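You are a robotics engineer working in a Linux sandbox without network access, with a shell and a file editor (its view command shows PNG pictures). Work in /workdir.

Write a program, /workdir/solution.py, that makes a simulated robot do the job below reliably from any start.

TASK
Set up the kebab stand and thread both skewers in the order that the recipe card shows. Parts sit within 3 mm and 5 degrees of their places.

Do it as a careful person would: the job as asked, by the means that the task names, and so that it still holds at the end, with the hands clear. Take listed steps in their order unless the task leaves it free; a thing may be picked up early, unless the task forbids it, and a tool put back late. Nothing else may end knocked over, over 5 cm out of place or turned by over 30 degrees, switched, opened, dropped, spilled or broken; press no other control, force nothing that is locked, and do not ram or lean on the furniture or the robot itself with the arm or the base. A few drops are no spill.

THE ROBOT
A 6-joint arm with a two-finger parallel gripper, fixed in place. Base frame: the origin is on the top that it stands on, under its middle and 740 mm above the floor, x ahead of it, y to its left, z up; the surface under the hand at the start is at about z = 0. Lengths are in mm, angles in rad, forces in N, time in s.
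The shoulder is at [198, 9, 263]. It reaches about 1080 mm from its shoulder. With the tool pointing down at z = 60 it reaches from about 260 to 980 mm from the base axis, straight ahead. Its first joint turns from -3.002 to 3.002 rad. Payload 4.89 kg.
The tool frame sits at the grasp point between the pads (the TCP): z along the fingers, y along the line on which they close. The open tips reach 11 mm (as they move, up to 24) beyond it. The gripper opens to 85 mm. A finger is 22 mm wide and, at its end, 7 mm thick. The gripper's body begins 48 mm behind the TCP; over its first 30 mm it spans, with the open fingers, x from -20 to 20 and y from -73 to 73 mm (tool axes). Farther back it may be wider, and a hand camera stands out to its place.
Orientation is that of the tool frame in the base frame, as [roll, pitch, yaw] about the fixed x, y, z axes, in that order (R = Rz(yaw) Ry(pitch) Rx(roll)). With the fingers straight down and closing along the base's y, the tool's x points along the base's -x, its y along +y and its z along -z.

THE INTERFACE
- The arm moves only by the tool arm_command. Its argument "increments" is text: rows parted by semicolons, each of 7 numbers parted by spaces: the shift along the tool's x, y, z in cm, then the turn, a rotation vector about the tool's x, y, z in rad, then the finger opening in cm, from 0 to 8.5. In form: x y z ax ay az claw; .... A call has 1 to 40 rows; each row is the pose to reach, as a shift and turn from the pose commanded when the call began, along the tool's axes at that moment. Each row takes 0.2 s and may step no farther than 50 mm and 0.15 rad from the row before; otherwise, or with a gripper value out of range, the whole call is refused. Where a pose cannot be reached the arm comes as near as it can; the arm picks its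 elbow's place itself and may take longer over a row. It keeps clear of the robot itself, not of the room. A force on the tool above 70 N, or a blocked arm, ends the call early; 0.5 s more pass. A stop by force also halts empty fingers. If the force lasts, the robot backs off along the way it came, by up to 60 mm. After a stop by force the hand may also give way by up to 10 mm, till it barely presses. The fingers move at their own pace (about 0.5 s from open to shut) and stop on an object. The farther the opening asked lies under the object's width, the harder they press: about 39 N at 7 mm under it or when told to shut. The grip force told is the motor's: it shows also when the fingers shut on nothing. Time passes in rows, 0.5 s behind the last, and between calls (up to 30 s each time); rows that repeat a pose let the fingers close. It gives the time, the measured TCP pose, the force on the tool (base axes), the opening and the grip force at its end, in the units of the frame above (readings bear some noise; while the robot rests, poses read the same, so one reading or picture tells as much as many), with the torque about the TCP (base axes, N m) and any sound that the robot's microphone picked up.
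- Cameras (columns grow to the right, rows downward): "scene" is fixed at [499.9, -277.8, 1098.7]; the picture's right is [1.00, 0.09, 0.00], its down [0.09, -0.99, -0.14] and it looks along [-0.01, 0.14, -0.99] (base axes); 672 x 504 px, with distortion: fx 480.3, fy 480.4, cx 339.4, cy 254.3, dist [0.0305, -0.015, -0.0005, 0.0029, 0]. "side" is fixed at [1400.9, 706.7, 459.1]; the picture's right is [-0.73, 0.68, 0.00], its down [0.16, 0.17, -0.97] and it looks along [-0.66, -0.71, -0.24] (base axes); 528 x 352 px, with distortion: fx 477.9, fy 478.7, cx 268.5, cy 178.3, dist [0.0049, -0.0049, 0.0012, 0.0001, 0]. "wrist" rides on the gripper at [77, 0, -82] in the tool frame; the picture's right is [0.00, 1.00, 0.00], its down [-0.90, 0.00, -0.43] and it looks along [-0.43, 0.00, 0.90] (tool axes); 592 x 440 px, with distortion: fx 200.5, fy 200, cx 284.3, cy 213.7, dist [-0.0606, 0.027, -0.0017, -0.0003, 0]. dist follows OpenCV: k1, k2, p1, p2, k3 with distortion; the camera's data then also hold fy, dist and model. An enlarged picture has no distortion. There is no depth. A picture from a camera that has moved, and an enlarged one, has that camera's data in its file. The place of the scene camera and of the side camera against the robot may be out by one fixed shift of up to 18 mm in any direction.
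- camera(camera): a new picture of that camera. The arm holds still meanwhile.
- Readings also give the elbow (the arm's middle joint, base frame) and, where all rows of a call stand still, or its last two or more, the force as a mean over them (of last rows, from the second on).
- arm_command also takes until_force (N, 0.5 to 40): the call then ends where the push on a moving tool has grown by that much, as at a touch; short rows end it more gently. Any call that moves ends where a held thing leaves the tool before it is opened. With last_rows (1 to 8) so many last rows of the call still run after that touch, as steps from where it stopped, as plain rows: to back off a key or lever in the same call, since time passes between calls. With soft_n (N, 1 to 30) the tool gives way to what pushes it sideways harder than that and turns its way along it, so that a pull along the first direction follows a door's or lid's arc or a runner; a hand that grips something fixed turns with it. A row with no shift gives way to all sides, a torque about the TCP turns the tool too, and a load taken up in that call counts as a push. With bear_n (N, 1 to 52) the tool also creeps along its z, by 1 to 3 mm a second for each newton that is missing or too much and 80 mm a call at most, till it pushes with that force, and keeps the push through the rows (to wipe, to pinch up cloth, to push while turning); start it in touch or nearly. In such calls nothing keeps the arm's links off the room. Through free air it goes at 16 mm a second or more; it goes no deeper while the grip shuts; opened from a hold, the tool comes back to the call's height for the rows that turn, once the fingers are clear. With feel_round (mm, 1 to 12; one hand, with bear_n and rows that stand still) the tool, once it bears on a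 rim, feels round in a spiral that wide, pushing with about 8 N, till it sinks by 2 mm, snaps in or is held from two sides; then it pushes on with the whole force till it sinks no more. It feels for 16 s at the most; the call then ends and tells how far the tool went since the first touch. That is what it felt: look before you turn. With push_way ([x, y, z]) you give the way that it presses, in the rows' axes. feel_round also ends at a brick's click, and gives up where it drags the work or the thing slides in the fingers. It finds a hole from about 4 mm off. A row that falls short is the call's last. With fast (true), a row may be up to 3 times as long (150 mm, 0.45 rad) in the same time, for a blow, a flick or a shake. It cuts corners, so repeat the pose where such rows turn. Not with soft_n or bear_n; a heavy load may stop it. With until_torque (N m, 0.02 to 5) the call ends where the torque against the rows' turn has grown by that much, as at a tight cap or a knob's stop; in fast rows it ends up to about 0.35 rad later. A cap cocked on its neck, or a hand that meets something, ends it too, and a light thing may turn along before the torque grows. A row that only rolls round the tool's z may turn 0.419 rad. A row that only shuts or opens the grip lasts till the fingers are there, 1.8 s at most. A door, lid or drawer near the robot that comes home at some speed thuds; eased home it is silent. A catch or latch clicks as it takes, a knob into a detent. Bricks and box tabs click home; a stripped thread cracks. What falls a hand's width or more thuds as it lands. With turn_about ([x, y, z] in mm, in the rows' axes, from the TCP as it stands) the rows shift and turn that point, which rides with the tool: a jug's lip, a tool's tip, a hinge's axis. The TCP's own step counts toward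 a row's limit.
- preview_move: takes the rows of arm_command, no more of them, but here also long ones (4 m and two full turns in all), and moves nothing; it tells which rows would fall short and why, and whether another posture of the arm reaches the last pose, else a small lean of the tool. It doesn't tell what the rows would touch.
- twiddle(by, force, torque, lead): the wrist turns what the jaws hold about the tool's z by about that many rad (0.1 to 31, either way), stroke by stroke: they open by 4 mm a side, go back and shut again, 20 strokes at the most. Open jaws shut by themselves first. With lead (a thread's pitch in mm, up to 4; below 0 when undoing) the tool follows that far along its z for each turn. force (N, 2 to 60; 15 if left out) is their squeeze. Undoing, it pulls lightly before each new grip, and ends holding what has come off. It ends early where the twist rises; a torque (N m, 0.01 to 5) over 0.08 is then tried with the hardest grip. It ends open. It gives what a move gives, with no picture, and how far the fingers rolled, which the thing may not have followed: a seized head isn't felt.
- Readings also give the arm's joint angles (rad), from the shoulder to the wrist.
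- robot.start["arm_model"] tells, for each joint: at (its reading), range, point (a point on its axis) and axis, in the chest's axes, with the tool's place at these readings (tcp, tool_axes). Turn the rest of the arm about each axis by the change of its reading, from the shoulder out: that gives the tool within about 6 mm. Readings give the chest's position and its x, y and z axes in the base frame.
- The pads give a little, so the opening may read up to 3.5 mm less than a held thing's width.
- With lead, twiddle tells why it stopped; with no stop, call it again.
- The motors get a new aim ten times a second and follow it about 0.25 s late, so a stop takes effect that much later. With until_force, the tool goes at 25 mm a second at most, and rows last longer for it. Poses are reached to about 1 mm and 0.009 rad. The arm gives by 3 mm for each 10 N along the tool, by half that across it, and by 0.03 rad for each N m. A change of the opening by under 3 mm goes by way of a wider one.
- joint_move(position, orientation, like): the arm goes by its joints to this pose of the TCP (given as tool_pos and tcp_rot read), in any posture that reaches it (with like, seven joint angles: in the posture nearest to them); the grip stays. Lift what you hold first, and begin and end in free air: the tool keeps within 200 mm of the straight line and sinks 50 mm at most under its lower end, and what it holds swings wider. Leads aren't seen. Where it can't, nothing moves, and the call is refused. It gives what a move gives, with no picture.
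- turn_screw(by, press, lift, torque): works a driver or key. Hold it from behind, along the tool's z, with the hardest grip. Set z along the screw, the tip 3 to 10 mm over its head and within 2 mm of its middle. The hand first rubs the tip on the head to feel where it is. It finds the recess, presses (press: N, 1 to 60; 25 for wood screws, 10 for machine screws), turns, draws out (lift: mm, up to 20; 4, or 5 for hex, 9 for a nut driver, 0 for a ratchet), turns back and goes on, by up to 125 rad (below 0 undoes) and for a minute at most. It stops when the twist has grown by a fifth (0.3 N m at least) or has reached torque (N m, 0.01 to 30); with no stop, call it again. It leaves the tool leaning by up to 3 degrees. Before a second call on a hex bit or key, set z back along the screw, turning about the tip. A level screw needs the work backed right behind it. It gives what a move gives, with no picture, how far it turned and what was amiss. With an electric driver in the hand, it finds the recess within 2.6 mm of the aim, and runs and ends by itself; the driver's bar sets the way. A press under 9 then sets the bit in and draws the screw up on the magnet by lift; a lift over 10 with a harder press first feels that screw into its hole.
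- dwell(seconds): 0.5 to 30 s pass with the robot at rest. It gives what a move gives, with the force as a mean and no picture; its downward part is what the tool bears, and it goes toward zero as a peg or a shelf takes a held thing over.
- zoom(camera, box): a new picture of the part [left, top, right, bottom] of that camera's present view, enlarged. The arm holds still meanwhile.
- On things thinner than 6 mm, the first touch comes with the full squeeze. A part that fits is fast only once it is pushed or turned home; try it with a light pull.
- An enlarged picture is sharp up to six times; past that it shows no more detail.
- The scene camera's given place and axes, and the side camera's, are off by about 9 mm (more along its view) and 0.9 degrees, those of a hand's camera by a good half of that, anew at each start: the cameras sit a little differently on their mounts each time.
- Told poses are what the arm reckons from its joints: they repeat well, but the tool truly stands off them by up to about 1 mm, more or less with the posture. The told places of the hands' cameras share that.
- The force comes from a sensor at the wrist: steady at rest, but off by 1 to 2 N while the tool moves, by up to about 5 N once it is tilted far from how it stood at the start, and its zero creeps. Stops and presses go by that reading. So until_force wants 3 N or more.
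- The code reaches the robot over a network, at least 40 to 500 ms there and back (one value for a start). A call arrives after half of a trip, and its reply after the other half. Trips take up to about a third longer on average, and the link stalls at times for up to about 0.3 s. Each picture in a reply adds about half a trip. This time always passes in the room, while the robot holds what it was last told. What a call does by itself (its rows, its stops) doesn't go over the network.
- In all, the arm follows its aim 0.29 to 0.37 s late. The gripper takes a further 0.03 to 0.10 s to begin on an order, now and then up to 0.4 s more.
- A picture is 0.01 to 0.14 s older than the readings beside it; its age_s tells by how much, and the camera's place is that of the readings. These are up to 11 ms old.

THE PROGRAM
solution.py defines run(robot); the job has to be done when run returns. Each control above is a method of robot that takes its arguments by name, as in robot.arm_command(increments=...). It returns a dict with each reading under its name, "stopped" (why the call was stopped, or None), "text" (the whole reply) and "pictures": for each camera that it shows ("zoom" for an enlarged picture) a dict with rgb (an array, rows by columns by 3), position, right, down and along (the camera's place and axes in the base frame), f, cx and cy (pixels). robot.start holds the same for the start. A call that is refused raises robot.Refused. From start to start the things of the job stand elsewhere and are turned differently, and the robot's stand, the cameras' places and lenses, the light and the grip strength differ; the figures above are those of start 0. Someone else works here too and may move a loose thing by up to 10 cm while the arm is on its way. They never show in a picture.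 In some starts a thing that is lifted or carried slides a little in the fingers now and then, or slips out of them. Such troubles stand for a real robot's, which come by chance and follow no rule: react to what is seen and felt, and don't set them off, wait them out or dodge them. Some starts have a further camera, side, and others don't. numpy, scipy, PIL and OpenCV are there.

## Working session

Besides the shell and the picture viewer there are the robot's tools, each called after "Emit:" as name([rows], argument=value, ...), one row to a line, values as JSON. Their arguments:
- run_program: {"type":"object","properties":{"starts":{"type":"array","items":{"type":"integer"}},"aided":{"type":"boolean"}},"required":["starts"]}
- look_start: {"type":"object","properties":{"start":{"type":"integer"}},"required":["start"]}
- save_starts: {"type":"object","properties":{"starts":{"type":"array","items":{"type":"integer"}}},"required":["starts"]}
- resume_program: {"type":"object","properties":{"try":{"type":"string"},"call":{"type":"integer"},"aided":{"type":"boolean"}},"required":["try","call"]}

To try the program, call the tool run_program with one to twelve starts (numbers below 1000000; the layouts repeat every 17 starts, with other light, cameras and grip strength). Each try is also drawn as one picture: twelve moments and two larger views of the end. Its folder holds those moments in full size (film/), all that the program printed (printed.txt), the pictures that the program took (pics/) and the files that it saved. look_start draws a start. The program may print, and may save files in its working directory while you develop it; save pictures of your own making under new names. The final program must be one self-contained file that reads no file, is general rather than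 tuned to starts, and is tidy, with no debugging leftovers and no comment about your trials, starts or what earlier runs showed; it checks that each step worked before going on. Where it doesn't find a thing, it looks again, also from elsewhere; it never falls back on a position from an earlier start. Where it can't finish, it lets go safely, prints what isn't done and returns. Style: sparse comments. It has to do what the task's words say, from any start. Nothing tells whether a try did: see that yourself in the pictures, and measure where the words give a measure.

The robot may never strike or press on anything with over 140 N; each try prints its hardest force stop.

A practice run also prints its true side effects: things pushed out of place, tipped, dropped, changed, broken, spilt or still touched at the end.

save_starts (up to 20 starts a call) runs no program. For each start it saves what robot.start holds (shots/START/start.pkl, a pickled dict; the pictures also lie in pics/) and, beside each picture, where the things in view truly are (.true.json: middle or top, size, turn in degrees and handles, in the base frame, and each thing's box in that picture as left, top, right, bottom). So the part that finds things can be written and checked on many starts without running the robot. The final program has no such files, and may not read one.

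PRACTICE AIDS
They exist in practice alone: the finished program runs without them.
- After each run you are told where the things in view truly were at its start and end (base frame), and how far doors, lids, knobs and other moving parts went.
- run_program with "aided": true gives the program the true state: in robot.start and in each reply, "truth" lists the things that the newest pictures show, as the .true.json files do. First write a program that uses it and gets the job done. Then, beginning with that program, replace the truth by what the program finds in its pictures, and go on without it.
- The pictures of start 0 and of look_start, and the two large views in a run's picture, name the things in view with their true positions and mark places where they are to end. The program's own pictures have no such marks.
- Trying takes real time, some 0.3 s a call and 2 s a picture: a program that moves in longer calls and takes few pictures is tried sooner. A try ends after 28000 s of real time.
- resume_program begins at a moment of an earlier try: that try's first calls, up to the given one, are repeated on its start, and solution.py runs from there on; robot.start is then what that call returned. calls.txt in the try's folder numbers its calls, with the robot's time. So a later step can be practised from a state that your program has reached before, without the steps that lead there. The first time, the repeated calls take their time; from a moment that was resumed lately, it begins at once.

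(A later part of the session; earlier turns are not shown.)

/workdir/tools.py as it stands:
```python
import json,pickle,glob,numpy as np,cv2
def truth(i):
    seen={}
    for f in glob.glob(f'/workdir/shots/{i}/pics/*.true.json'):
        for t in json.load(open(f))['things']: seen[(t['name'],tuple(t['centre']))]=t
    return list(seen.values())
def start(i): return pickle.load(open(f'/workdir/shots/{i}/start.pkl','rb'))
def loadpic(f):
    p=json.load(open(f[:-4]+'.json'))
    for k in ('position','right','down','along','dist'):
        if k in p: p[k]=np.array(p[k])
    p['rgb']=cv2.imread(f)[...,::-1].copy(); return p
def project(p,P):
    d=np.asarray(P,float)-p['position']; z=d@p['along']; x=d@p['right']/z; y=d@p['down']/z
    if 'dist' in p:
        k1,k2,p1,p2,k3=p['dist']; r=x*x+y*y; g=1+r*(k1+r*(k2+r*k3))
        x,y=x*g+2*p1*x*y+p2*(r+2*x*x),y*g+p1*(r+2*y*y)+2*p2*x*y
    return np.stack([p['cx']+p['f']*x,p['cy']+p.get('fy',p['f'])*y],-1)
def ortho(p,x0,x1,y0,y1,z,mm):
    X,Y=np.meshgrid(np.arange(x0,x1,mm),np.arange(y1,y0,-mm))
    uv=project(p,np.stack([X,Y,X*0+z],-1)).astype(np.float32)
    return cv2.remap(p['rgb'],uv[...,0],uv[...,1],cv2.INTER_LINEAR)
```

```bash
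cd /workdir && cat src/g_find.py src/h_eyes.py
```

```text
# ---------------------------------------------------------------- finding by colour

# Ranges of log green, log red/green and log blue/green, less those of the table.
COLOURS = {
    'table': ((-1.0, 0.45), (-0.09, 0.06), (-0.07, 0.15)),
    'iron': ((-2.5, -0.25), (-0.28, -0.09), (0.14, 0.42)),
    'steel': ((-0.4, 1.5), (-0.27, -0.11), (0.15, 0.42)),
    'grey': ((-1.5, 1.5), (-0.28, -0.07), (0.11, 0.42)),
    'paper': ((-1.5, 1.2), (-0.23, -0.09), (0.14, 0.36)),
    'white': ((0.1, 1.2), (-0.21, -0.1), (0.17, 0.34)),
    'holder': ((-1.1, 0.4), (-0.02, 0.18), (-0.4, -0.05)),
    'potato': ((-1.0, 0.7), (-0.05, 0.16), (-0.45, -0.08)),
    'shallot': ((-1.6, 1.0), (-0.115, 0.5), (0.22, 0.8)),
    'zucchini': ((-1.8, 1.2), (-0.9, -0.11), (-0.9, 0.12)),
    'tomato': ((-2.2, 0.8), (0.25, 1.6), (-0.5, 0.3)),
}


def sides(x, y, z):
    return ([grid(np.linspace(-0.8 * x, 0.8 * x, 7), (end,), (z,)) for end in (-y, y)]
            + [grid((end,), np.linspace(-0.7 * y, 0.7 * y, 5), (z,)) for end in (-x, x)])


def slab(colour, x, y, z, margin, share=0.9):
    inside = np.vstack(sides(x - margin, y - margin, z) + sides(x / 2, y / 2, z))
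    outside = sides(x + 2 * margin, y + 2 * margin, z / 2)
    return ([(colour, inside[end * inside[:, 0] >= 0], share) for end in (1, -1)]
            + [('not ' + colour, side, 0.8) for side in outside] + [('ground', np.vstack(outside), 0.6)])


def on_card(xs, ys):
    return apply(CARD_FACE, grid(xs, ys, (0,)))


# For each kind: the search's step, the turns to try, and which colour what share of some points should show.
PATTERNS = {
    'board': (12, range(0, 180, 5), slab('white', 140, 85, BOARD_TOP, 12)),
    'card': (16, range(0, 360, 5), [
        *[('paper', on_card(end * np.linspace(20, 195, 6), (16, 35)), 0.9) for end in (1, -1)],
        *[('paper', on_card((end * 150, end * 195), np.linspace(20, 260, 7)), 0.85) for end in (1, -1)],
        *[('ground', grid(end * np.linspace(20, 200, 5), (-20,), (0,)), 0.7) for end in (1, -1)],
        *[('ground', grid((end * 232, end * 250), (-10, 10, 30), (0,)), 0.75) for end in (1, -1)],
        ('print', on_card(np.linspace(-170, 170, 6), np.linspace(40, 200, 4)), 0.7)]),
    'stand': (10, range(0, 180, 6), slab('iron', 100, 50, STAND_TOP, 10)),
    'holder': (4, range(0, 180, 5), [('holder', grid((-62, -15, 0, 15, 62), (-16, 0, 16), (0,)) + HOLDER_TOP * UP, 0.5)]
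               + [('grey', ring(7, HOLDER_TOP + DISC, 8, x), 0.85) for x in (-40, 40)]
               + [('not grey', ring(19, HOLDER_TOP, 12, x), 0.8) for x in (-40, 40)]),
    'trough': (7, range(0, 180, 5), slab('steel', 90, 29, 11, 8, 0.85)),
    'skewer': (3, (0,), [('grey', np.vstack([ring(5, DISC, 6), ring(9, DISC, 10)]), 0.8), ('holder', ring(19, 0, 16), 0.65)]),
    'fallen': (3, range(0, 180, 3), [('thin', grid(x + np.arange(0, 41, 8), (0,), (8,)), 0.8) for x in (-20, -65, 20)]
               + [('not thin', grid(np.arange(-30, 61, 10), (y,), (8,)), 0.6) for y in (-16, 16)]
               + [('not thin', grid((end * 82, end * 90, end * 98), (0,), (8,)), 0.8) for end in (1, -1)]),
    **{kind: (4, (0,), [(kind, np.vstack([ring(0.17 * size[0], 3, 6), ring(0.36 * size[0], 3, 12)]), 0.85),
                        ('not ' + kind, ring(0.5 * size[0] + 11, 0, 16), 0.85), ('ground', ring(45, -12, 16), 0.55)])
       for kind, size in FOODS.items()},
}
LEVEL = {'skewer': HOLDER_TOP, **{kind: size[1] / 2 for kind, size in FOODS.items()}}


def table_colour(view, middle):
    points = middle + grid(np.arange(-350, 350, 10), np.arange(-350, 350, 10), (0,))
    colours = sample(view.colour, view.project(points[view.shows(points)]))
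    colours = colours[colours[:, 1] - colours[:, 2] > np.percentile(colours[:, 1] - colours[:, 2], 60)]
    colour = np.median(colours, 0)
    for spread in (0.1, 0.05):
        colour = np.median(colours[np.linalg.norm(colours[:, 1:] - colour[1:], axis=1) < spread], 0)
    return colour


def likeness(colour, name):
    low, high = np.array(COLOURS[name]).T
    return np.clip(0.5 + (np.minimum(colour - low, high - colour) / [0.2, 0.05, 0.05]).min(-1), 0, 1)


def has_colour(view, table, kind, pose):
    """The share of a piece's middle that shows its colour."""
    across = along_axis(pose[:3, 3], view.pose[:3, 3] - pose[:3, 3])
    points = apply(across, np.vstack([ring(r, 0, 16) for r in (6, 9, 12)]))
    return likeness(sample(view.colour, view.project(points)) - table, kind).mean()


class Search:
    """Looks for the things' patterns of colour in one view, taken at half its size."""

    def __init__(self, view, table):
        self.view, self.eye = view, view.pose[:3, 3]
        pixels = np.dstack(np.meshgrid(*[np.arange(1, n, 2) for n in view.size]))
        self.colour = sample(view.colour, pixels) - table
        self.rays = unit(np.dstack([(pixels - view.centre) / view.f, np.ones(pixels.shape[:2])])) @ view.pose[:3, :3].T
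        self.far = (self.eye + 2000 * self.rays).reshape(-1, 3)
        self.open = view.shows(self.far).reshape(pixels.shape[:2])
        self.covers = {}

    def account_for(self, thing):
        """Keeps a large thing that is known from being taken for another."""
        covered = thing.solids()[0].hides(self.far, self.eye).reshape(self.open.shape)
        self.covers[thing.kind] = ndimage.binary_dilation(covered, iterations=2)

    def thin(self):
        """Lines that are bluer or darker than what lies on both sides of them."""
        green, red, blue = cv2.split(self.view.colour)
        lines = np.maximum(*[ndimage.white_tophat(cv2.GaussianBlur(layer, (0, 0), 0.6), 9) for layer in (5 * (blue - red), -2 * green)])
        return np.clip(2 * ndimage.maximum_filter(lines, 2)[1::2, 1::2] - 0.7, 0, 1)

    def layer(self, name):
        if name.startswith('not '):
            return 1 - self.layer(name[4:])
        if name == 'ground':
            return np.max([likeness(self.colour, 'table'), *self.covers.values()], 0)
        if name == 'print':
            return np.minimum((ndimage.grey_closing(self.colour[..., 0], 9) - ndimage.minimum_filter(self.colour[..., 0], 9)) / 0.4, 1)
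        layer = self.thin() if name == 'thin' else likeness(self.colour, name)
        for kind in {'card', {'steel': 'board', 'paper': 'board', 'potato': 'holder'}.get(name)} & set(self.covers):
            layer[self.covers[kind]] = 0
        return layer

    def find(self, kind, reach):
        """Places that match, the best first: (score, pose)."""
        step, turns, groups = PATTERNS[kind]
        level = LEVEL.get(kind, 0.0)
        layers = {name: cv2.merge([np.pad(layer * self.open, 1).astype(np.float32) for layer in (self.layer(name), 1.0)])
                  for name in {group[0] for group in groups}}
        rays = self.rays[(layers[groups[0][0]][1:-1, 1:-1, 0] > 0.6) & (self.rays[..., 2] < -0.4)]
        far = (level + groups[0][1][:, 2].min() - self.eye[2]) / rays[:, 2]
        places = np.unique(np.round((self.eye[:2] + far[:, None] * rays[:, :2])[far < reach] / step), axis=0) * step
        places = np.column_stack([places, np.full(len(places), level)])
        scores = np.ones((len(turns), len(places)))
        for score, angle in zip(scores, turns):
            if kind == 'card':
                score *= unit(self.eye - places) @ (turn(z=angle * DEG) @ CARD_FACE)[:3, 2] > 0.15
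            for name, points, share in sorted(groups, key=lambda group: len(group[1])):
                alive = score > 0.2
                pixels = self.view.project(places[alive, None] + apply(turn(z=angle * DEG), points))
                shown, known = sample(layers[name], pixels / 2 + 0.5).mean(1).T
                lack = np.maximum(share * known - shown, 0) / 0.3
                score[alive] *= np.exp(-lack * (1 + lack) / 2) * (0.7 + 0.27 * known + 0.03 * shown)
        found, best = [], scores.max(0, initial=0)
        while best.max(initial=0) > 0.2 and len(found) < 4:
            k = best.argmax()
            near = np.linalg.norm(places - places[k], axis=1)
            top = (near < 3 * step) & (best > 0.98 * best[k])
            found.append((best[k], shift(*places[top].mean(0)) @ turn(z=turns[scores[:, k].argmax()] * DEG)))
            best[near < 7 * step] = 0
        return found


# ---------------------------------------------------------------- looking

AHEAD, ASIDE = unit(np.array([(-0.2, 0, 1), (0, 0.8, 1)]))
COUNT = {kind: 2 if kind in LEVEL else 1 for kind in PATTERNS if kind in SOLIDS}
SURE, GOOD = 30.0, 0.45
EXTENT = {
    'stand': grid((-100, 100), (-50, 50), (0, STAND_TOP)), 'trough': grid((-90, 90), (-29, 29), (0, 17)),
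    'holder': grid((-75, 75), (-25, 25), (HOLDER_TOP,)), 'board': grid((-140, 140), (-85, 85), (0,)),
    'card': on_card((-210, 210), (0, 297)), 'skewer': grid((-13, 13), (-13, 13), (0, 60)),
    'fallen': grid((0,), (-13, 13), (-FOOT, TIP)), **{kind: grid((-16, 16), (-16, 16), (-10, 10)) for kind in FOODS},
}


def resting(across, turned=0.002):
    """The doubt of a thing that rests on something level."""
    return across, across, 0.4, 0.003, 0.003, turned


class Eyes:
    """Keeps the list of things up to date from pictures."""

    def __init__(self, robot, arm):
        self.robot, self.arm, self.things = robot, arm, arm.things
        self.correction, self.doubts, self.tables = np.eye(4), {'scene': 35.0, 'wrist': 8.0}, {}
        self.wide = View(robot.start['pictures']['wrist'], self.correction, [])
        self.mount = np.linalg.inv(arm.pose) @ self.wide.told
        scene = camera_pose(robot.start['pictures']['scene'])
        self.middle = scene[:3, 3] - scene[:3, 2] * scene[2, 3] / scene[2, 2]

    def loose(self, kind):
        things = [thing for thing in self.things if thing.kind == kind and thing.seat is None and thing is not self.arm.load]
        return sorted(things, key=lambda thing: thing.doubt)

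    @property
    def stand(self):
        return self.loose('stand')[0]

    @property
    def begun(self):
        return any(thing.seat is not None for thing in self.things)

    def picture(self, camera='wrist'):
        correction = self.correction if camera == 'wrist' else np.eye(4)
        return View(self.robot.camera(camera=camera)['pictures'][camera], correction, self.arm.solids())

    def close_up(self, thing, margin):
        """The part of the hand camera's view that holds this thing."""
        fallen = thing.kind == 'skewer' and lean(thing.pose) > 45 * DEG
        points = apply(thing.pose, EXTENT['fallen' if fallen else thing.kind])[:, None] + margin * grid((-1, 1), (-1, 1), (0,))
        pixels = self.wide.project(points.reshape(-1, 3), self.arm.pose @ self.mount @ self.correction)
        low, high = np.clip([pixels.min(0), pixels.max(0)], 0, self.wide.size)
        half = np.clip(((high - low + 8) / self.wide.size).max(), 1 / 6, 1) * self.wide.size / 2
        middle = np.clip((low + high) / 2, half, self.wide.size - half)
        box = [int(round(value)) for value in np.r_[middle - half, middle + half]]
        picture = self.robot.zoom(camera='wrist', box=box)['pictures']['zoom']
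        return View(picture, self.correction, hand_solids(self.arm.pose, self.arm.width))

    def in_front(self, thing):
        return [solid for other in self.things if other is not thing and other.kind in WIDTH for solid in other.solids()]

    def go_and_see(self, point, distance, sight=-UP, roll=None):
        """Brings the camera to where it sees the point along about this line of sight."""
        arm = self.arm
        turns = np.array([turn(z=side * DEG) @ turn(y=tilt * DEG) @ turn(z=(spin - side) * DEG) @ DOWN
                          for tilt in (0, 15, 30, 45) for side in range(0, 360 if tilt else 1, 30)
                          for spin in range(0, 360, 20)])
        lines = turns[:, :3, :3] @ (ASIDE if arm.load and arm.load.kind == 'trough' else AHEAD)
        turns[:, :3, 3] = point - distance * lines - turns[:, :3, :3] @ self.mount[:3, 3]
        q = arm.kin.joints(turns)
        own, room = arm.gauge(arm.opening, arm.load and (arm.load.kind, arm.hold))(q)
        cost = np.arccos(np.clip(lines @ sight, -1, 1)) / 0.15 + np.linalg.norm((q - arm.q) * LEVER, axis=1) / 250
        if roll is not None:
            cost += 6 * np.abs(q[:, 5] - roll)
        usable = np.flatnonzero((own > 20) & (room > 45))
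        for k in usable[np.argsort(cost[usable])][:40:13]:
            try:
                return arm.travel(turns[k], effort=150)
            except NoWay:
                continue
        raise NoWay('no place to look from')

    def level(self, place):
        """The height of what a piece at this place lies on."""
        bases = [thing.solids()[0] for thing in self.things if thing.kind in FLAT and thing is not self.arm.load]
        return max([base.top for base in bases if base.distance(np.r_[place[:2], base.top - 1]) < 0], default=0.0)

    def _sightings(self, search, kind, camera):
        view, eye = search.view, search.eye
        for score, pose in search.find(kind, 2200 if camera == 'scene' else 900):
            if kind in FOODS:
                pose[:3, 3] += (eye - pose[:3, 3]) * self.level(pose[:3, 3]) / (eye[2] - pose[2, 3])
            elif kind != 'skewer' and camera == 'wrist' and score > 0.55:
                step = PATTERNS[kind][0]
                fit = Fit(view, kind, pose, (step, step, 1, 0.01, 0.003, 0.06))
                score, pose = min(score + 0.1, fit.score + 0.25, 1), levelled(fit.pose)
            far = np.linalg.norm(pose[:3, 3] - eye)
            slant = far / (eye[2] - pose[2, 3])
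            yield score, Thing(kind, pose, self.doubts[camera] + 0.012 * far * slant + 10 * (slant - 1) + 50 * (1 - score))

    def note(self, view, camera='wrist', keep=None):
        """Adds what a whole view shows to the list of things, and strikes out what has gone."""
        taken = [thing for thing in self.things if thing.seat is not None or thing is self.arm.load]
        view.in_the_way += [solid for thing in taken if thing.kind != 'trough' or thing.seat is None for solid in thing.solids()]
        if camera not in self.tables:
            self.tables[camera] = table_colour(view, self.middle)
        search = Search(view, self.tables[camera])
        for kind in COUNT:
            unseen = self.loose(kind)
            for score, new in list(self._sightings(search, kind, camera))[:1 if COUNT[kind] == 1 else None]:
                old = min(unseen, key=lambda thing: apart(thing.pose, new.pose)[0], default=None)
                same = old is not None and close(old.pose, new.pose, old.doubt + new.doubt + 4)
                if same:
                    unseen.remove(old)
                if score < 0.65:
                    continue
                if not same and (old is None or COUNT[kind] > 1):
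                    self.things.append(new)
                elif new.doubt < (old.doubt if same else SURE):
                    old.pose, old.doubt = new.pose, new.doubt
            for thing in unseen * (camera == 'wrist' and kind in LEVEL):
                around = thing.place + ring(25 + thing.doubt, 0, 8)
                sight = thing.place - search.eye
                if thing is not keep and -600 < sight[2] < -np.hypot(*sight[:2]) and view.shows(around, self.in_front(thing)).all():
                    thing.doubt += SURE
            room = COUNT[kind] - sum(thing.kind == kind for thing in taken)
            for rank, thing in enumerate([thing for thing in self.loose(kind) if thing is not keep or keep not in unseen]):
                if thing is not keep and (rank >= room or thing.doubt > 2.5 * SURE):
                    self.things.remove(thing)
            if kind not in LEVEL and self.loose(kind) and self.loose(kind)[0].doubt < SURE + self.doubts[camera]:
                search.account_for(self.loose(kind)[0])

    def note_fallen(self, view):
        """Adds a skewer that lies flat, if the view shows one."""
        view.in_the_way += [thing.solids()[0] for thing in self.things if thing.kind in ('stand', 'card', 'skewer') and thing.doubt < SURE]
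        for _, pose in Search(view, self.tables['wrist']).find('fallen', 700):
            thing = Thing('skewer', shift(z=self.level(pose[:3, 3])) @ pose @ FALLEN)
            if self.inspect(thing, 6, 0.6):
                return self.things.append(thing)

    def count(self, kind):
        return sum(thing.doubt < SURE for thing in self.loose(kind))

    def search(self, wanted, stops, middle=None):
        """Looks from one place after another until so many things of each kind are known."""
        middle = self.middle if middle is None else middle * [1, 1, 0]
        places, followed = [middle, *(middle + ring(300, 0, 6)[[0, 2, 4, 1, 3, 5]])], []
        for _ in range(stops):
            lacking = [kind for kind, count in wanted.items() if self.count(kind) < count]
            hints = [thing for kind in lacking for thing in self.loose(kind) if thing.doubt >= SURE and thing not in followed]
            if not lacking or not hints + places:
                break
            followed += hints[:1]
            self.arm.opening = self.arm.opening if self.arm.load else 85.0
            try:
                self.go_and_see(hints[0].place * [1, 1, 0] if hints else places.pop(0), 450)
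            except NoWay:
                continue
            view = self.picture()
            self.note(view)
            if self.begun and self.count('skewer') < wanted.get('skewer', 0):
                self.note_fallen(view)

    def find(self, kind, count=1, near=None):
        """Sees to it that so many loose things of this kind are known; gives the surest."""
        self.search({kind: count}, 2, near)
        if self.count(kind) < count:
            self.note(self.picture('scene'), 'scene')
            self.search({kind: count}, 10, near)
        if len(self.loose(kind)) < count:
            raise Trouble(f'a {kind} is nowhere to be seen')
        return self.loose(kind)[0]

    def survey(self):
        arm = self.arm
        self.note(View(self.robot.start['pictures']['scene'], np.eye(4), arm.solids()), 'scene')
        self.middle = np.median([thing.place * [1, 1, 0] for thing in self.things] or [self.middle], 0)
        arm.slide(shift(z=max(380 - arm.pose[2, 3], 1)) @ arm.pose, 35)
        for roll in (-1.5, 0.3):
            self.go_and_see(self.middle, 480, roll=roll)
            self.note(self.picture())
        self.find('card')
        self.calibrate()
        self.search(COUNT, 6)

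    def calibrate(self):
        """Finds how the hand camera truly sits, from views of the stand from all sides and from close above."""
        groups, views = [], []
        for k in range(10):
            stand = self.find('stand')
            sight = unit(np.array([0.5 * np.cos(2.4 * k), 0.5 * np.sin(2.4 * k), -1]))
            self.go_and_see(stand.place, (330, 260)[k % 2], sight, (2.3, 0.8, -0.8, -2.3)[k % 4])
            fit = Fit(self.close_up(stand, 20), 'stand', stand.pose, (10, 10, 6, 0.015, 0.015, 0.04), self.in_front(stand))
            if k % 2 == 0 or fit.score < 0.6:
                views.append(self.picture())
                self.note(views[-1])
            groups += [[fit]] * int(fit.score > 0.6)
            if len(groups) >= 4 and self._adopt(groups[-4:]):
                break
        else:
            raise Trouble('the hand camera could not be gauged on the stand')
        self.doubts['wrist'] = 0.0
        for view in views:
            view.pose = view.told @ self.correction
            self.note(view)
        for _ in range(2):
            rolled = list(self._rolled_fits())
            if rolled and self._adopt(groups[-4:] + [rolled]):
                return
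            self.regain_stand()
            groups = []

    def _adopt(self, groups):
        correction, pose, miss = hand_eye(groups)
        if miss < 1.2:
            self.correction, self.stand.pose, self.stand.doubt = correction, levelled(pose, pose[2, 3]), 1.0
        return miss < 1.2

    def _rolled_fits(self):
        """Fits of the stand from close above, between which only the last joint turns."""
        arm, stand = self.arm, self.stand
        poses = np.array([shift(*stand.place + 80 * UP) @ DOWN @ turn(z=spin * DEG) for spin in range(0, 360, 10)])
        q = arm.kin.joints(poses)
        own, room = arm.gauge(arm.opening)(q)
        usable = np.flatnonzero((own > 20) & (room > 15))
        for roll in (-2.1, 0, 2.1) if len(usable) else ():
            try:
                arm.travel(poses[usable[np.abs(q[usable, 5] - roll).argmin()]], effort=150)
            except NoWay:
                continue
            fit = Fit(self.close_up(stand, 5), 'stand', stand.pose, (2, 2, 2, 0.005, 0.005, 0.01), self.in_front(stand))
            if fit.score > 0.6:
                yield fit

    def read_card(self):
        """The kinds of food in the order of the steps that show them."""
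        for side in (0, 0.5, -0.5):
            card = self.find('card')
            face = card.pose @ CARD_FACE
            self.go_and_see(apply(face, [(0, 140, 0)])[0], 420, unit(side * face[:3, 0] - face[:3, 2] - 0.7 * UP))
            view = self.close_up(card, 25)
            fit = Fit(view, 'card', card.pose, (12, 12, 1, 0.01, 0.002, 0.05))
            badge = np.arange(-12, 13)
            badges = [apply(fit.pose, on_card(badge - 76 + 133.3 * (k % 3), badge + 257 - 86.7 * (k // 3))) for k in range(9)]
            colours = sample(view.colour, view.project(np.array(badges))) - self.tables['wrist']
            amounts = np.array([likeness(colours, kind).sum(1) for kind in FOODS])
            kinds, steps = linear_sum_assignment(amounts, maximize=True)
            if fit.score > GOOD and amounts[kinds, steps].min() > 35:
                card.pose, card.doubt = fit.pose, 4.0
                return [list(FOODS)[k] for k in np.argsort(steps)]
            self.note(self.picture())
        raise Trouble('the card could not be read')

    def proves(self, fit, kind, least=GOOD):
        coloured = kind not in FOODS or has_colour(fit.view, self.tables['wrist'], kind, fit.pose) > 0.4
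        return fit.score > (least if coloured else 0.75)

    def inspect(self, thing, across, least=GOOD):
        """Measures a loose thing from close by; tells whether it is there."""
        kind, pose = thing.kind, thing.pose
        view, others = self.close_up(thing, 10 + 2 * across), self.in_front(thing)
        if kind in FOODS:
            fit = fit_piece(view, kind, pose, resting(across), others, shift(*thing.place))
        elif lean(pose) > 45 * DEG:
            pivot = pose @ np.linalg.inv(FALLEN)
            doubt = 2 * across, across, across / 4, 0.002, across / 300, across / 100
            fits = [fit_about(view, kind, pivot @ turn(z=spin) @ FALLEN, doubt, others, pivot) for spin in (0, np.pi)]
            fit = max(fits, key=lambda fit: fit.score)
        else:
            fit = fit_about(view, kind, pose, resting(across, across / 100), others, pose)
            if kind == 'trough' and fit.score < 0.7:
                askew = fit_about(view, kind, pose, (across, across, 2 * across, 0.1, 0.06, across / 100), others, pose)
                fit = askew if askew.score > fit.score + 0.1 else fit
        if not self.proves(fit, kind, least):
            return False
        thing.pose, thing.doubt = fit.pose @ turn(np.pi * (kind in FOODS and fit.pose[2, 2] < 0)), 2.0
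        return True

    def inspect_load(self):
        """Measures how the held thing sits in the fingers; tells whether it is there."""
        arm, thing = self.arm, self.arm.load
        view, pivot = self.close_up(thing, 12), arm.pose.copy()
        if thing.kind in FOODS:
            pivot[:3, 3] = thing.place
            fit = fit_piece(view, thing.kind, thing.pose, (3, 0.7, 3, 0.03, 0.04, 0.03), (), pivot)
        else:
            fits = [fit_about(view, thing.kind, thing.pose, (1.5 * k, 0.5, 1.5 * k, 0.004, 0.02 * k, 0.005), (), pivot)
                    for k in (1, 5)]
            fit = fits[int(fits[1].score > fits[0].score + 0.1)]
        if fit.score > GOOD:
            arm.hold, thing.pose = np.linalg.inv(arm.pose) @ fit.pose, fit.pose
        return fit.score > GOOD

    def inspect_stand(self, across=1.5):
        """Measures the stand anew; tells whether it is there."""
        stand = self.stand
        view = self.close_up(stand, 5 + 2 * across)
        fit = Fit(view, 'stand', levelled(stand.pose), resting(across, across / 150), self.in_front(stand))
        if fit.score > GOOD:
            stand.pose, stand.doubt = fit.pose, 1.0
            for thing in self.things:
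                if thing.seat is not None:
                    thing.pose = stand.pose @ thing.seat
        return fit.score > GOOD

    def regain_stand(self):
        for distance in (300, 400, 400):
            self.go_and_see(self.find('stand').place, distance)
            self.note(self.picture())
            if self.inspect_stand(5):
                return
            self.stand.doubt += SURE * (distance > 300)
        raise Trouble('the stand is not to be seen')

    def sits(self, thing):
        """Tells whether the thing is in its seat, if need be by looking from both sides."""
        for side in (0, 1, -1):
            if side:
                self.go_and_see(thing.place, 300, self.stand.pose[:3, :3] @ unit(np.array([0, side, -1.0])))
            others = [solid for other in self.things if other.kind in WIDTH and other is not thing
                      and other.place[2] > thing.place[2] for solid in other.solids()]
            fit = Fit(self.close_up(thing, 12), thing.kind, thing.pose, (1.5, 1.5, 1, 0.02, 0.02, 0.01), others)
            if self.proves(fit, thing.kind) and close(fit.pose, thing.pose, 4, 6 * DEG):
                return True
        return False
```

```bash
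cd /workdir && cat src/i_job.py dev_log.py ed.py
```

```text
# ---------------------------------------------------------------- the job

PINCH = 9.0


class Seat:
    """A place on the stand, with the heights over it where a thing enters and where it is let go."""

    def __init__(self, kind, x, z):
        self.kind, self.pose = kind, shift(x, 0, z)
        if kind in FOODS:
            self.entry, self.release = SOCKET_TOP + TIP + FOODS[kind][1] / 2 - z, max(SOCKET_TOP + TIP - 50 - z, 6.0)
        else:
            self.entry, self.release = SOCKET_TOP - STAND_TOP if kind == 'trough' else FOOT, 0.0
        self.rise = self.entry - self.release + 12


def seats(order):
    places = [Seat('trough', 0, STAND_TOP)] + [Seat('skewer', x, SOCKET_TOP) for x in SOCKETS]
    level = SOCKET_TOP + DISC
    for kind in order:
        places += [Seat(kind, x, level + FOODS[kind][1] / 2) for x in SOCKETS]
        level += FOODS[kind][1]
    return places


class Job:
    def __init__(self, robot):
        self.arm = Arm(robot, [])
        self.eyes = Eyes(robot, self.arm)
        self.open = seats(FOODS)
        self.origin = self.lost = None

    def do(self):
        self.eyes.survey()
        self.open = seats(self.eyes.read_card())
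        while self.open:
            self.fill(self.open[0])
            self.open.pop(0)

    def fill(self, seat):
        regrip = False
        for attempt in range(10):
            try:
                if regrip:
                    self.set_down()
                if self.lost is not None and self.recover(seat):
                    return
                if not self.arm.load:
                    self.take(seat)
                return self.put(seat)
            except Trouble as trouble:
                print(f'{seat.kind}: {trouble}')
                regrip = self.still_held() and (attempt % 3 == 2 or isinstance(trouble, NoWay))
        raise Trouble(f'gave up on the {seat.kind}')

    def still_held(self):
        arm = self.arm
        if arm.load and not arm.holding():
            self.part_with(WIDTH[arm.load.kind] + 12, HOVER)
        return bool(arm.load)

    def part_with(self, opening, height):
        """Opens the fingers and rises; where the thing is then remains to be seen."""
        arm = self.arm
        arm.things.remove(arm.load)
        arm.load, self.lost = None, arm.load.place
        arm.grip(opening)
        self.rise(height)

    def recover(self, seat):
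        """Looks for what was lost; tells whether it has ended in its seat."""
        eyes = self.eyes
        if np.linalg.norm((self.lost - self.goal(seat)[:3, 3])[:2]) < 150:
            eyes.regain_stand()
            if self.confirm(seat):
                return True
        eyes.find(seat.kind, sum(other.kind == seat.kind for other in self.open), self.lost)
        self.lost = None
        return False

    def confirm(self, seat):
        """Tells whether the seat is filled, and if so lists the thing in it."""
        thing = Thing(seat.kind, self.eyes.stand.pose @ seat.pose)
        thing.seat = seat.pose
        self.arm.things.append(thing)
        if self.eyes.sits(thing):
            self.lost = None
            return True
        self.arm.things.remove(thing)
        return False

    def goal(self, seat):
        return self.eyes.stand.pose @ seat.pose @ shift(z=seat.release)

    def rise(self, height):
        self.arm.slide(shift(z=height) @ self.arm.pose)

    def approach(self, pose):
        try:
            self.arm.travel(pose)
        except NoWay:
            self.arm.shunned.append(self.arm.kin.joints(pose)[0])
            raise

    def take(self, seat):
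        arm, eyes = self.arm, self.eyes
        eyes.find(seat.kind)
        thing = min(eyes.loose(seat.kind), key=lambda thing: thing.doubt / 8
                    + min(choose_grip(arm, thing, self.goal(seat), seat.rise).cost, 99))
        for look in range(4):
            _, pose, opening = choose_grip(arm, thing, self.goal(seat), seat.rise)
            if pose is None and look:
                raise NoWay('no room to take it')
            if pose is None:
                eyes.go_and_see(thing.place, 240)
            elif look and close(arm.pose, shift(z=HOVER) @ pose, 30, 0.5):
                break
            else:
                arm.opening = opening
                self.approach(shift(z=HOVER) @ pose)
            eyes.note(eyes.picture(), keep=thing)
            if not eyes.inspect(thing, min(2 + thing.doubt / 3, 10)):
                arm.things.remove(thing)
                raise Trouble('it is not where it was')
        arm.opening, self.origin = opening, thing.pose
        arm.slide(shift(z=HOVER - 20) @ pose)
        try:
            self.grasp(thing, pose)
        except Trouble:
            if arm.load:
                self.part_with(opening, HOVER)
            else:
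                arm.grip(opening)
                arm.slide(shift(z=HOVER) @ pose)
                arm.shunned.append(arm.q)
            raise

    def grasp(self, thing, pose):
        """Goes down to the thing, shuts the fingers on it and lifts it."""
        arm, eyes = self.arm, self.eyes
        arm.slide(pose, 8, force=8)
        if not close(arm.pose, pose, 4) or not eyes.inspect(thing, 1.5) or not close(thing.pose, self.origin, 4):
            raise Trouble('it is not between the fingers')
        if thing.kind in FOODS:
            arm.pinch(WIDTH[thing.kind], PINCH)
        else:
            arm.grip(WIDTH[thing.kind] + 2)
            arm.grip(WIDTH[thing.kind] - 10)
        if abs(arm.width - WIDTH[thing.kind] + 1) > min(4.5, WIDTH[thing.kind] / 2) or arm.squeeze < PINCH / 2:
            raise Trouble('the fingers did not get it')
        arm.load, arm.hold = thing, np.linalg.inv(arm.pose) @ thing.pose
        arm.hold[1, 3] = 0
        self.rise(50)
        if not eyes.inspect_load() or thing.place[2] < self.origin[2, 3] + 38:
            arm.slide(pose, 8, force=4)
            raise Trouble('it did not come up with the fingers')

    def put(self, seat):
        arm, eyes, thing = self.arm, self.eyes, self.arm.load
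        regained = False
        for look in range(4):
            _, end, opening = stance(arm, thing.kind, self.goal(seat), arm.hold, seat.rise)
            if end is None:
                raise NoWay('no room to set it in this grip')
            if look and close(arm.pose, shift(z=seat.rise) @ end, 6, 0.2):
                break
            self.approach(shift(z=seat.rise) @ end)
            if not eyes.inspect_load():
                raise Trouble('it does not show in the fingers')
            if not eyes.inspect_stand() and not regained:
                eyes.regain_stand()
                regained = True
        else:
            raise Trouble('it does not come to rest over its place')
        arm.slide(shift(z=seat.rise - 8) @ end)
        arm.slide(shift(z=-3 * (seat.release == 0)) @ end, 5, force=5)
        if thing.kind not in FOODS and arm.pose[2, 3] - end[2, 3] > 5:
            arm.feel_round(4)
        if arm.pose[2, 3] - end[2, 3] > max(5, (seat.rise - 36) * (thing.kind in FOODS)):
            arm.slide(shift(z=seat.rise) @ end, 8)
            eyes.regain_stand()
            raise Trouble('it did not go on')
        self.part_with(opening, max(HOVER, seat.rise + 13))
        if not self.confirm(seat):
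            raise Trouble('it does not sit in its place')

    def set_down(self):
        """Puts what the hand holds on a free spot, or back where it came from."""
        arm, thing = self.arm, self.arm.load
        places = [self.origin]
        if thing.kind in FOODS:
            spots = self.eyes.middle + grid(np.arange(-200, 201, 25), np.arange(-200, 201, 25), (0,))
            room = np.min([solid.distance(spots) for other in arm.things if other is not thing for solid in other.solids()], 0)
            cost = np.linalg.norm(spots - self.eyes.middle, axis=1) / 8 - np.minimum(room, 80)
            places = [shift(*spot[:2], FOODS[thing.kind][1] / 2) for spot in spots[np.argsort(cost)[:12]]] + places
        for place in places:
            _, end, opening = stance(arm, thing.kind, place, arm.hold, 40)
            if end is not None:
                break
        else:
            place, end, opening = self.origin, self.origin @ np.linalg.inv(arm.hold), WIDTH[thing.kind] + 12
        self.approach(shift(z=40) @ end)
        arm.slide(shift(z=-4) @ end, 5, force=4)
        arm.load = None
        arm.grip(opening)
        thing.pose, thing.doubt = place, 6.0
        self.rise(HOVER)

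    def finish(self):
        if self.still_held():
            self.set_down()
        self.rise(max(260 - self.arm.pose[2, 3], 1))


def run(robot):
    job = Job(robot)
    for step in (job.do, job.finish):
        try:
            step()
        except (Trouble, robot.Refused) as trouble:
            print(trouble)
    if job.open:
        print('Not done:', ', '.join(seat.kind for seat in job.open))


import pickle, time, sys, traceback
KIND={'iron kebab stand':'stand','drip trough':'trough','steel skewer':'skewer','baby potato':'potato','shallot chunk':'shallot','zucchini round':'zucchini','cherry tomato':'tomato','skewer holder':'holder','kebab recipe card':'card','white prep board':'board'}
np.set_printoptions(precision=1,suppress=True,linewidth=200)
DROP=[]
class Tap:
    def __init__(s,robot): s.robot=robot; s.start=robot.start; s.log=[]; s.truth=[]; s.n=0; s.Refused=robot.Refused
    def __getattr__(s,name):
        f=getattr(s.robot,name)
        def call(**k):
            rows=k.get('increments','').split(';')
            if name=='arm_command' and JOB.arm.load and JOB.arm.load.kind in DROP and sys._getframe(2).f_code.co_name=='travel' and len(rows)>5:
                DROP.remove(JOB.arm.load.kind); rng=np.random.default_rng(int(s.start['pictures']['wrist']['rgb'].sum())+s.n); j=int(rng.integers(1,len(rows)+1))
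                last=rows[j-1].split(); f(increments=';'.join(rows[:j]+[' '.join(last[:6]+['%.2f'%min(8.5,WIDTH[JOB.arm.load.kind]/10+2)])]*3))
                r=f(increments='0 0 0 0 0 0 %s;0 0 0 0 0 0 %s'%(last[6],last[6])); s.n+=2; r['stopped']='DEV: the held thing left'; JOB.arm.width=r['gripper_width']; r['grip_force']=0
                print('   dev drop',JOB.arm.load.kind,'row',j,'of',len(rows),'at',np.array(r['tool_pos'])); return r
            r=f(**k); s.n+=1
            if r.get('truth'): s.truth=r['truth']
            if r.get('stopped') and not ('left' in r['stopped'] and not JOB.arm.load): (trace if 'as much as' in r['stopped'] else print)('   #%d stop:'%s.n,r['stopped'][:70],r.get('gripper_width'),r.get('grip_force'),r.get('contact_force'))
            if name=='preview_move' and 'short' in r['text']: print('   preview:',r['text'][:120])
            for l in r.get('text','').split('\n'):
                if 'heard' in l: print('   #%d'%s.n,l)
            if name in('camera','zoom'):
                a=JOB.arm; p=dict(list(r['pictures'].values())[0]); p['rgb']=cv2.imencode('.png',p['rgb'][...,::-1])[1]
                s.log.append(dict(n=s.n,label=sys._getframe(2).f_code.co_name,camera=k['camera'],pic=p,truth=r.get('truth'),pose=a.pose.copy(),q=a.q.copy(),width=a.width,load=a.load and a.load.kind,hold=None if a.hold is None else a.hold.copy(),things=[(t.kind,t.pose.copy(),t.doubt,t.seat) for t in a.things],C=JOB.eyes.correction.copy(),tables=dict(JOB.eyes.tables)))
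            return r
        return call
LAST=[]
_print=print
def trace(*a,**k):
    with open('trace.txt','a') as f: _print(*a,file=f)
def print(*a,**k): _print(*a,**k); trace(*a)
def _wrap_fit():
    global fit_piece, fit_about
    init=Fit.__init__; fp=fit_piece
    def i2(s,*a,**k): init(s,*a,**k); LAST.append((s,a[1],a[2]))
    def f2(*a):
        f=fp(*a); LAST.append((f,a[1],a[2])); return f
    fa=fit_about
    def f3(*a):
        f=fa(*a); prev=[l for l in LAST if getattr(l[0],'about',0)]; f.about=1
        LAST.append(prev[0] if prev and f.score<=prev[0][0].score+0.1 else (f,a[1],a[2])); return f
    Fit.__init__=i2; fit_piece=f2; fit_about=f3
_wrap_fit()
def _err(kind,pose):
    c=[(np.array(t['centre'],float)-(pose@[0,0,{'stand':18,'trough':8.5,'skewer':50.5}.get(kind,0),1])[:3],t['tilt']) for t in TAP.truth if KIND[t['name']]==kind]
    return 'err %s tilt %s'%min(c,key=lambda e:np.linalg.norm(e[0])) if c else ''
def _trace(name):
    m=getattr(Eyes,name)
    def w(s,*a,**k):
        del LAST[:]; r=m(s,*a,**k); f,kind,p0=LAST[-1]; del LAST[:]
        if TAP.log: TAP.log[-1]['fit']=(kind,p0.copy(),f.pose.copy(),f.score)
        (print if not r or f.score<0.55 or lean(f.pose)>(8 if name!='inspect' else 35)*DEG or np.linalg.norm((f.pose-p0)[:3,3])>(4 if name!='inspect' else 15) else trace)(' #%d %s %s %s %.2f/%d moved %s lean %.0f %s'%(TAP.n,name,kind,'ok' if r else 'FAIL',f.score,f.count,(f.pose-p0)[:3,3],lean(f.pose)/DEG,_err(kind,f.pose)),'grip %.1f %.1fN'%(s.arm.width,s.arm.squeeze) if name=='inspect_load' else '')
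        return r
    setattr(Eyes,name,w)
for _n in('inspect','inspect_load','inspect_stand','sits'): _trace(_n)
_rc=Eyes.read_card
def _rc2(s):
    print('cal',step_between(np.eye(4),s.correction)*[1,1,1,57,57,57]) if 0 else trace('#%d things:'%TAP.n,' '.join('%s/%d'%(t.kind[:2],t.doubt) for t in s.things),'C',step_between(np.eye(4),s.correction)*[1,1,1,57,57,57]); r=_rc(s); (trace if r==list(FOODS) else print)(r); return r
Eyes.read_card=_rc2
_ji=Job.__init__
def _ji2(s,robot):
    global JOB; JOB=s; _ji(s,robot)
Job.__init__=_ji2
_run=run
def run(robot):
    global TAP; TAP=Tap(robot); t0=time.time()
    try: _run(TAP)
    except Exception: traceback.print_exc(file=sys.stdout)
    finally:
        pickle.dump(TAP.log,open('log.pkl','wb')); print('real %d calls %d'%(time.time()-t0,TAP.n))
def sub(f,a,b):
    f='/workdir/src/'+[n for n in __import__('os').listdir('/workdir/src') if n.startswith(f)][0]
    s=open(f).read(); assert s.count(a)==1,(f,s.count(a),a); open(f,'w').write(s.replace(a,b))
```

```bash
cd /workdir && cp -r src old/src_ctx6a && ls; ls runs 2>/dev/null | tail -30; cat vdev.py regress.py tmp/t23.py tmp/multi.py
```

```text
build.sh
chkself.py
dev_log.py
dev_truth.py
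devlib.py
ed.py
fitself.py
kin.py
lib0.py
mont.py
old
pics
plantest.py
plantest2.py
regress.py
runs
shots
show.py
solution.py
src
start0
sumrun.sh
tmp
tools.py
vdev.py
017_start17
017_start2
017_start28
018_start0
018_start17
018_start2
018_start21
018_start28
018_start4
019_start37
019_start39
019_start40
019_start41
019_start42
019_start43
019_start45
019_start46
019_start47
019_start48
019_start49
019_start50
020_start43
021_start39
021_start40
021_start43
021_start46
022_start1
022_start15
022_start3
022_start8
import numpy as np, cv2, pickle, glob, time
from devlib import load, true_pose, KIND
from show import logs, bgr
from mont import mont
np.set_printoptions(precision=2,suppress=True,linewidth=200)
g=load(*'abcdefghi'); globals().update(g)
RUNS=['012_start22','013_start17','013_start20','013_start21','013_start25','013_start26','013_start28']
def mkview(e,C=np.eye(4)):
    p=dict(e['pic']); p['rgb']=bgr(e)[...,::-1]
    parts=g['hand_solids'](e['pose'],e['width']) if 'hand_solids' in g else []
    v=g['View'](p,C,parts); v.e=e; return v
def truths(e,kind): return [(true_pose(g,t)[1],t) for t in e['truth'] if KIND[t['name']]==kind]
def img(v,gamma=0.7):
    G=v.colour[...,0]; im=np.exp(np.dstack([G+v.colour[...,2],G,G+v.colour[...,1]]))-6
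    return np.ascontiguousarray((255*np.clip(im/255,0,1)**gamma).astype(np.uint8))
def draw(im,v,parts,pose,others=(),col=(0,255,0)):
    P,N,_=g['outline'](v,parts,pose,others)
    for p in v.project(g['apply'](pose,P)): cv2.circle(im,(int(round(p[0]*16)),int(round(p[1]*16))),14,col,-1,cv2.LINE_AA,4)
    return im
def calib(L,verbose=False):
    fits=[]
    for e in L:
        if e['label']=='calib':
            v=mkview(e); P=truths(e,'stand')[0][0]
            fits.append(g['Fit'](v,'stand',P,(8,8,6,.015,.015,.03)))
    S,C,_=g['hand_eye'](fits)
    if verbose:
        print('score',np.array([f.score for f in fits]),'stand err',g['step_between'](P,S)*[1,1,1,57,57,57],'C',g['step_between'](np.eye(4),C)*[1,1,1,57,57,57])
        for f in fits:
            miss=((f.pixels-f.view.project(g['apply'](S,f.points)))*f.normals).sum(1); k=f.weights>.5; sock=f.points[:,2]>30
            print('    rms %.2f mean plate %.2f sock %.2f'%(np.sqrt((miss[k]**2).mean()),miss[k&~sock].mean(),miss[k&sock].mean()),end='')
        print()
    return S,C,fits
class Stub:
    class Refused(Exception): pass
def state(run,n=None):
    from tools import start
    import glob
    L=logs(run); e=L[-1] if n is None else [e for e in L if e['n']<=n][-1]
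    i=int(sorted(glob.glob(f'/workdir/runs/{run}*'))[0].split('start')[1]); rob=Stub()
    try: rob.start=start(i)
    except Exception: rob.start=start(i%17)
    job=g['Job'](rob); arm=job.arm; arm.pose,arm.q,arm.width=e['pose'],e['q'],e['width']; arm.opening=arm.width
    for k,P,d,seat in e['things']:
        t=g['Thing'](k,P,d); t.seat=seat; arm.things.append(t)
    job.eyes.correction=e['C']; job.eyes.tables=e['tables']
    if e['load']:
        arm.hold=e['hold']; arm.load=min([t for t in arm.things if t.kind==e['load']],key=lambda t:np.linalg.norm(t.place-(arm.pose@arm.hold)[:3,3]))
    return job,e
if __name__=='__main__':
    for r in RUNS:
        t=time.time(); print(r); S,C,fits=calib(logs(r),True)
import sys
from vdev import *
from multiprocessing import Pool
from tools import start
def mkjob(run,e):
    i=int(run.split('start')[1]); rob=Stub(); rob.start=start(i%17)
    job=Job(rob); arm=job.arm; arm.pose,arm.q,arm.width=e['pose'],e['q'],e['width']; arm.opening=arm.width
    for k,P,d,seat in e['things']:
        t=Thing(k,P,d); t.seat=seat; arm.things.append(t)
    job.eyes.correction=e['C']; job.eyes.tables=e['tables']
    if e['load']:
        arm.hold=e['hold']; arm.load=min([t for t in arm.things if t.kind==e['load']],key=lambda t:np.linalg.norm(t.place-(arm.pose@arm.hold)[:3,3]))
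    return job
def one(run):
    out=[]
    for e in logs(run):
        if e['label'] not in('inspect','inspect_load') or 'fit' not in e or not e['truth'] or e['fit'][0] not in KINDS: continue
        job=mkjob(run,e); v=mkview(e,e['C']); job.eyes.close_up=lambda *a:v; kind,p0,p1,sc=e['fit']
        if e['label']=='inspect':
            t=min([t for t in job.arm.things if t.kind==kind],key=lambda t:np.linalg.norm(t.place-p0[:3,3]))
            ok=job.eyes.inspect(t,1.5 if t.doubt==2 else min(2+t.doubt/3,10))
        else: t=job.arm.load; ok=job.eyes.inspect_load()
        c=[(np.array(u['centre'],float)-(t.pose@[0,0,{'trough':8.5,'skewer':50.5}.get(kind,0),1])[:3],min(u['tilt'],180-u['tilt'])) for u in e['truth'] if KIND[u['name']]==kind]
        if not c: continue
        d,tilt=min(c,key=lambda x:np.linalg.norm(x[0])); l=lean(t.pose)/DEG; l=min(l,180-l)
        out.append((run,e['n'],e['label'],kind,bool(ok),np.round(d,1),tilt,round(l)))
    return out
KINDS=list(FOODS)+['skewer','trough']
if __name__=='__main__':
    runs=sorted(r.split('/')[-2] for p in sys.argv[1:] for r in glob.glob(f'/workdir/runs/{p}*/log.pkl'))
    with Pool(2) as p: R=sum(p.map(one,runs),[])
    bad=[r for r in R if (r[4] and (np.linalg.norm(r[5])>3.5 or abs(r[6]-r[7])>7)) or (not r[4] and np.linalg.norm(r[5])<10)]
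    for r in bad: print(*r)
    ok=[r for r in R if r[4]]
    print(len(R),'fits; bad',len(bad),'median err',np.median([np.linalg.norm(r[5]) for r in ok]),'mean tilt err',np.mean([min(abs(r[6]-r[7]),10) for r in ok]))
import sys; sys.path.insert(0,'/workdir')
from regress import *
ims=[]
def err(e,P):
    t=[t for t in e['truth'] if 'steel' in t['name'] and t['tilt']>45][0]
    return np.array(t['centre'])-(P@[0,0,50.5,1])[:3], t['tilt'], round(lean(P)/DEG)
for run,ns in (('022_start1',(69,90)),('022_start3',(72,104)),('022_start3',(83,128)),('022_start15',(116,147)),('022_start15',(128,144)),('022_start8',(66,87))):
    E=[e for e in logs(run) if e['n'] in ns]; V=[mkview(e,e['C']) for e in E]; job=mkjob(run,E[0])
    others=[s for t in job.arm.things if t.seat is not None and t.kind=='skewer' for s in t.solids()]
    pivot=levelled(E[0]['fit'][1]@np.linalg.inv(FALLEN),(E[0]['fit'][1]@np.linalg.inv(FALLEN))[2,3]); t0=time.time()
    f1=max([fit_about(V[0],'fallen',pivot@turn(z=s)@FALLEN,(12,6,4,.002,.05,.06),others,pivot) for s in (0,np.pi)],key=lambda f:f.score)
    pv=f1.pose@np.linalg.inv(FALLEN)
    f=max([fit_about(V,'fallen',pv@turn(z=s)@FALLEN,(6,6,10,.002,.1,.05),others,pv) for s in (0,np.pi)],key=lambda f:f.score)
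    print(run,ns,'base',np.linalg.norm(V[0].pose[:3,3]-V[1].pose[:3,3]).round(),'one %.2f'%f1.score,*err(E[0],f1.pose),'two %.2f'%f.score,*err(E[0],f.pose),'%.1fs'%(time.time()-t0))
    ims.append(draw(img(V[1]),V[1],'fallen',f.pose))
mont(ims,3,'tmp/a.png',0.9)
import sys; sys.path.insert(0,'/workdir')
from vdev import *
ims=[]
for spec in sys.argv[3:]:
    run,ns=spec.split(':')
    for e in logs(run):
        if str(e['n']) in ns.split(','):
            v=mkview(e,e['C'] if e['camera']=='wrist' else np.eye(4)); im=img(v)
            if 'fit' in e:
                try: draw(im,v,e['fit'][0],e['fit'][1],col=(255,0,0)); draw(im,v,e['fit'][0],e['fit'][2])
                except Exception: pass
            cv2.putText(im,f"{run[4:]} {e['n']} {e['label']}",(5,22),0,0.7,(0,255,255),2); ims.append(im)
mont(ims,int(sys.argv[1]),'tmp/a.png',float(sys.argv[2]))
```

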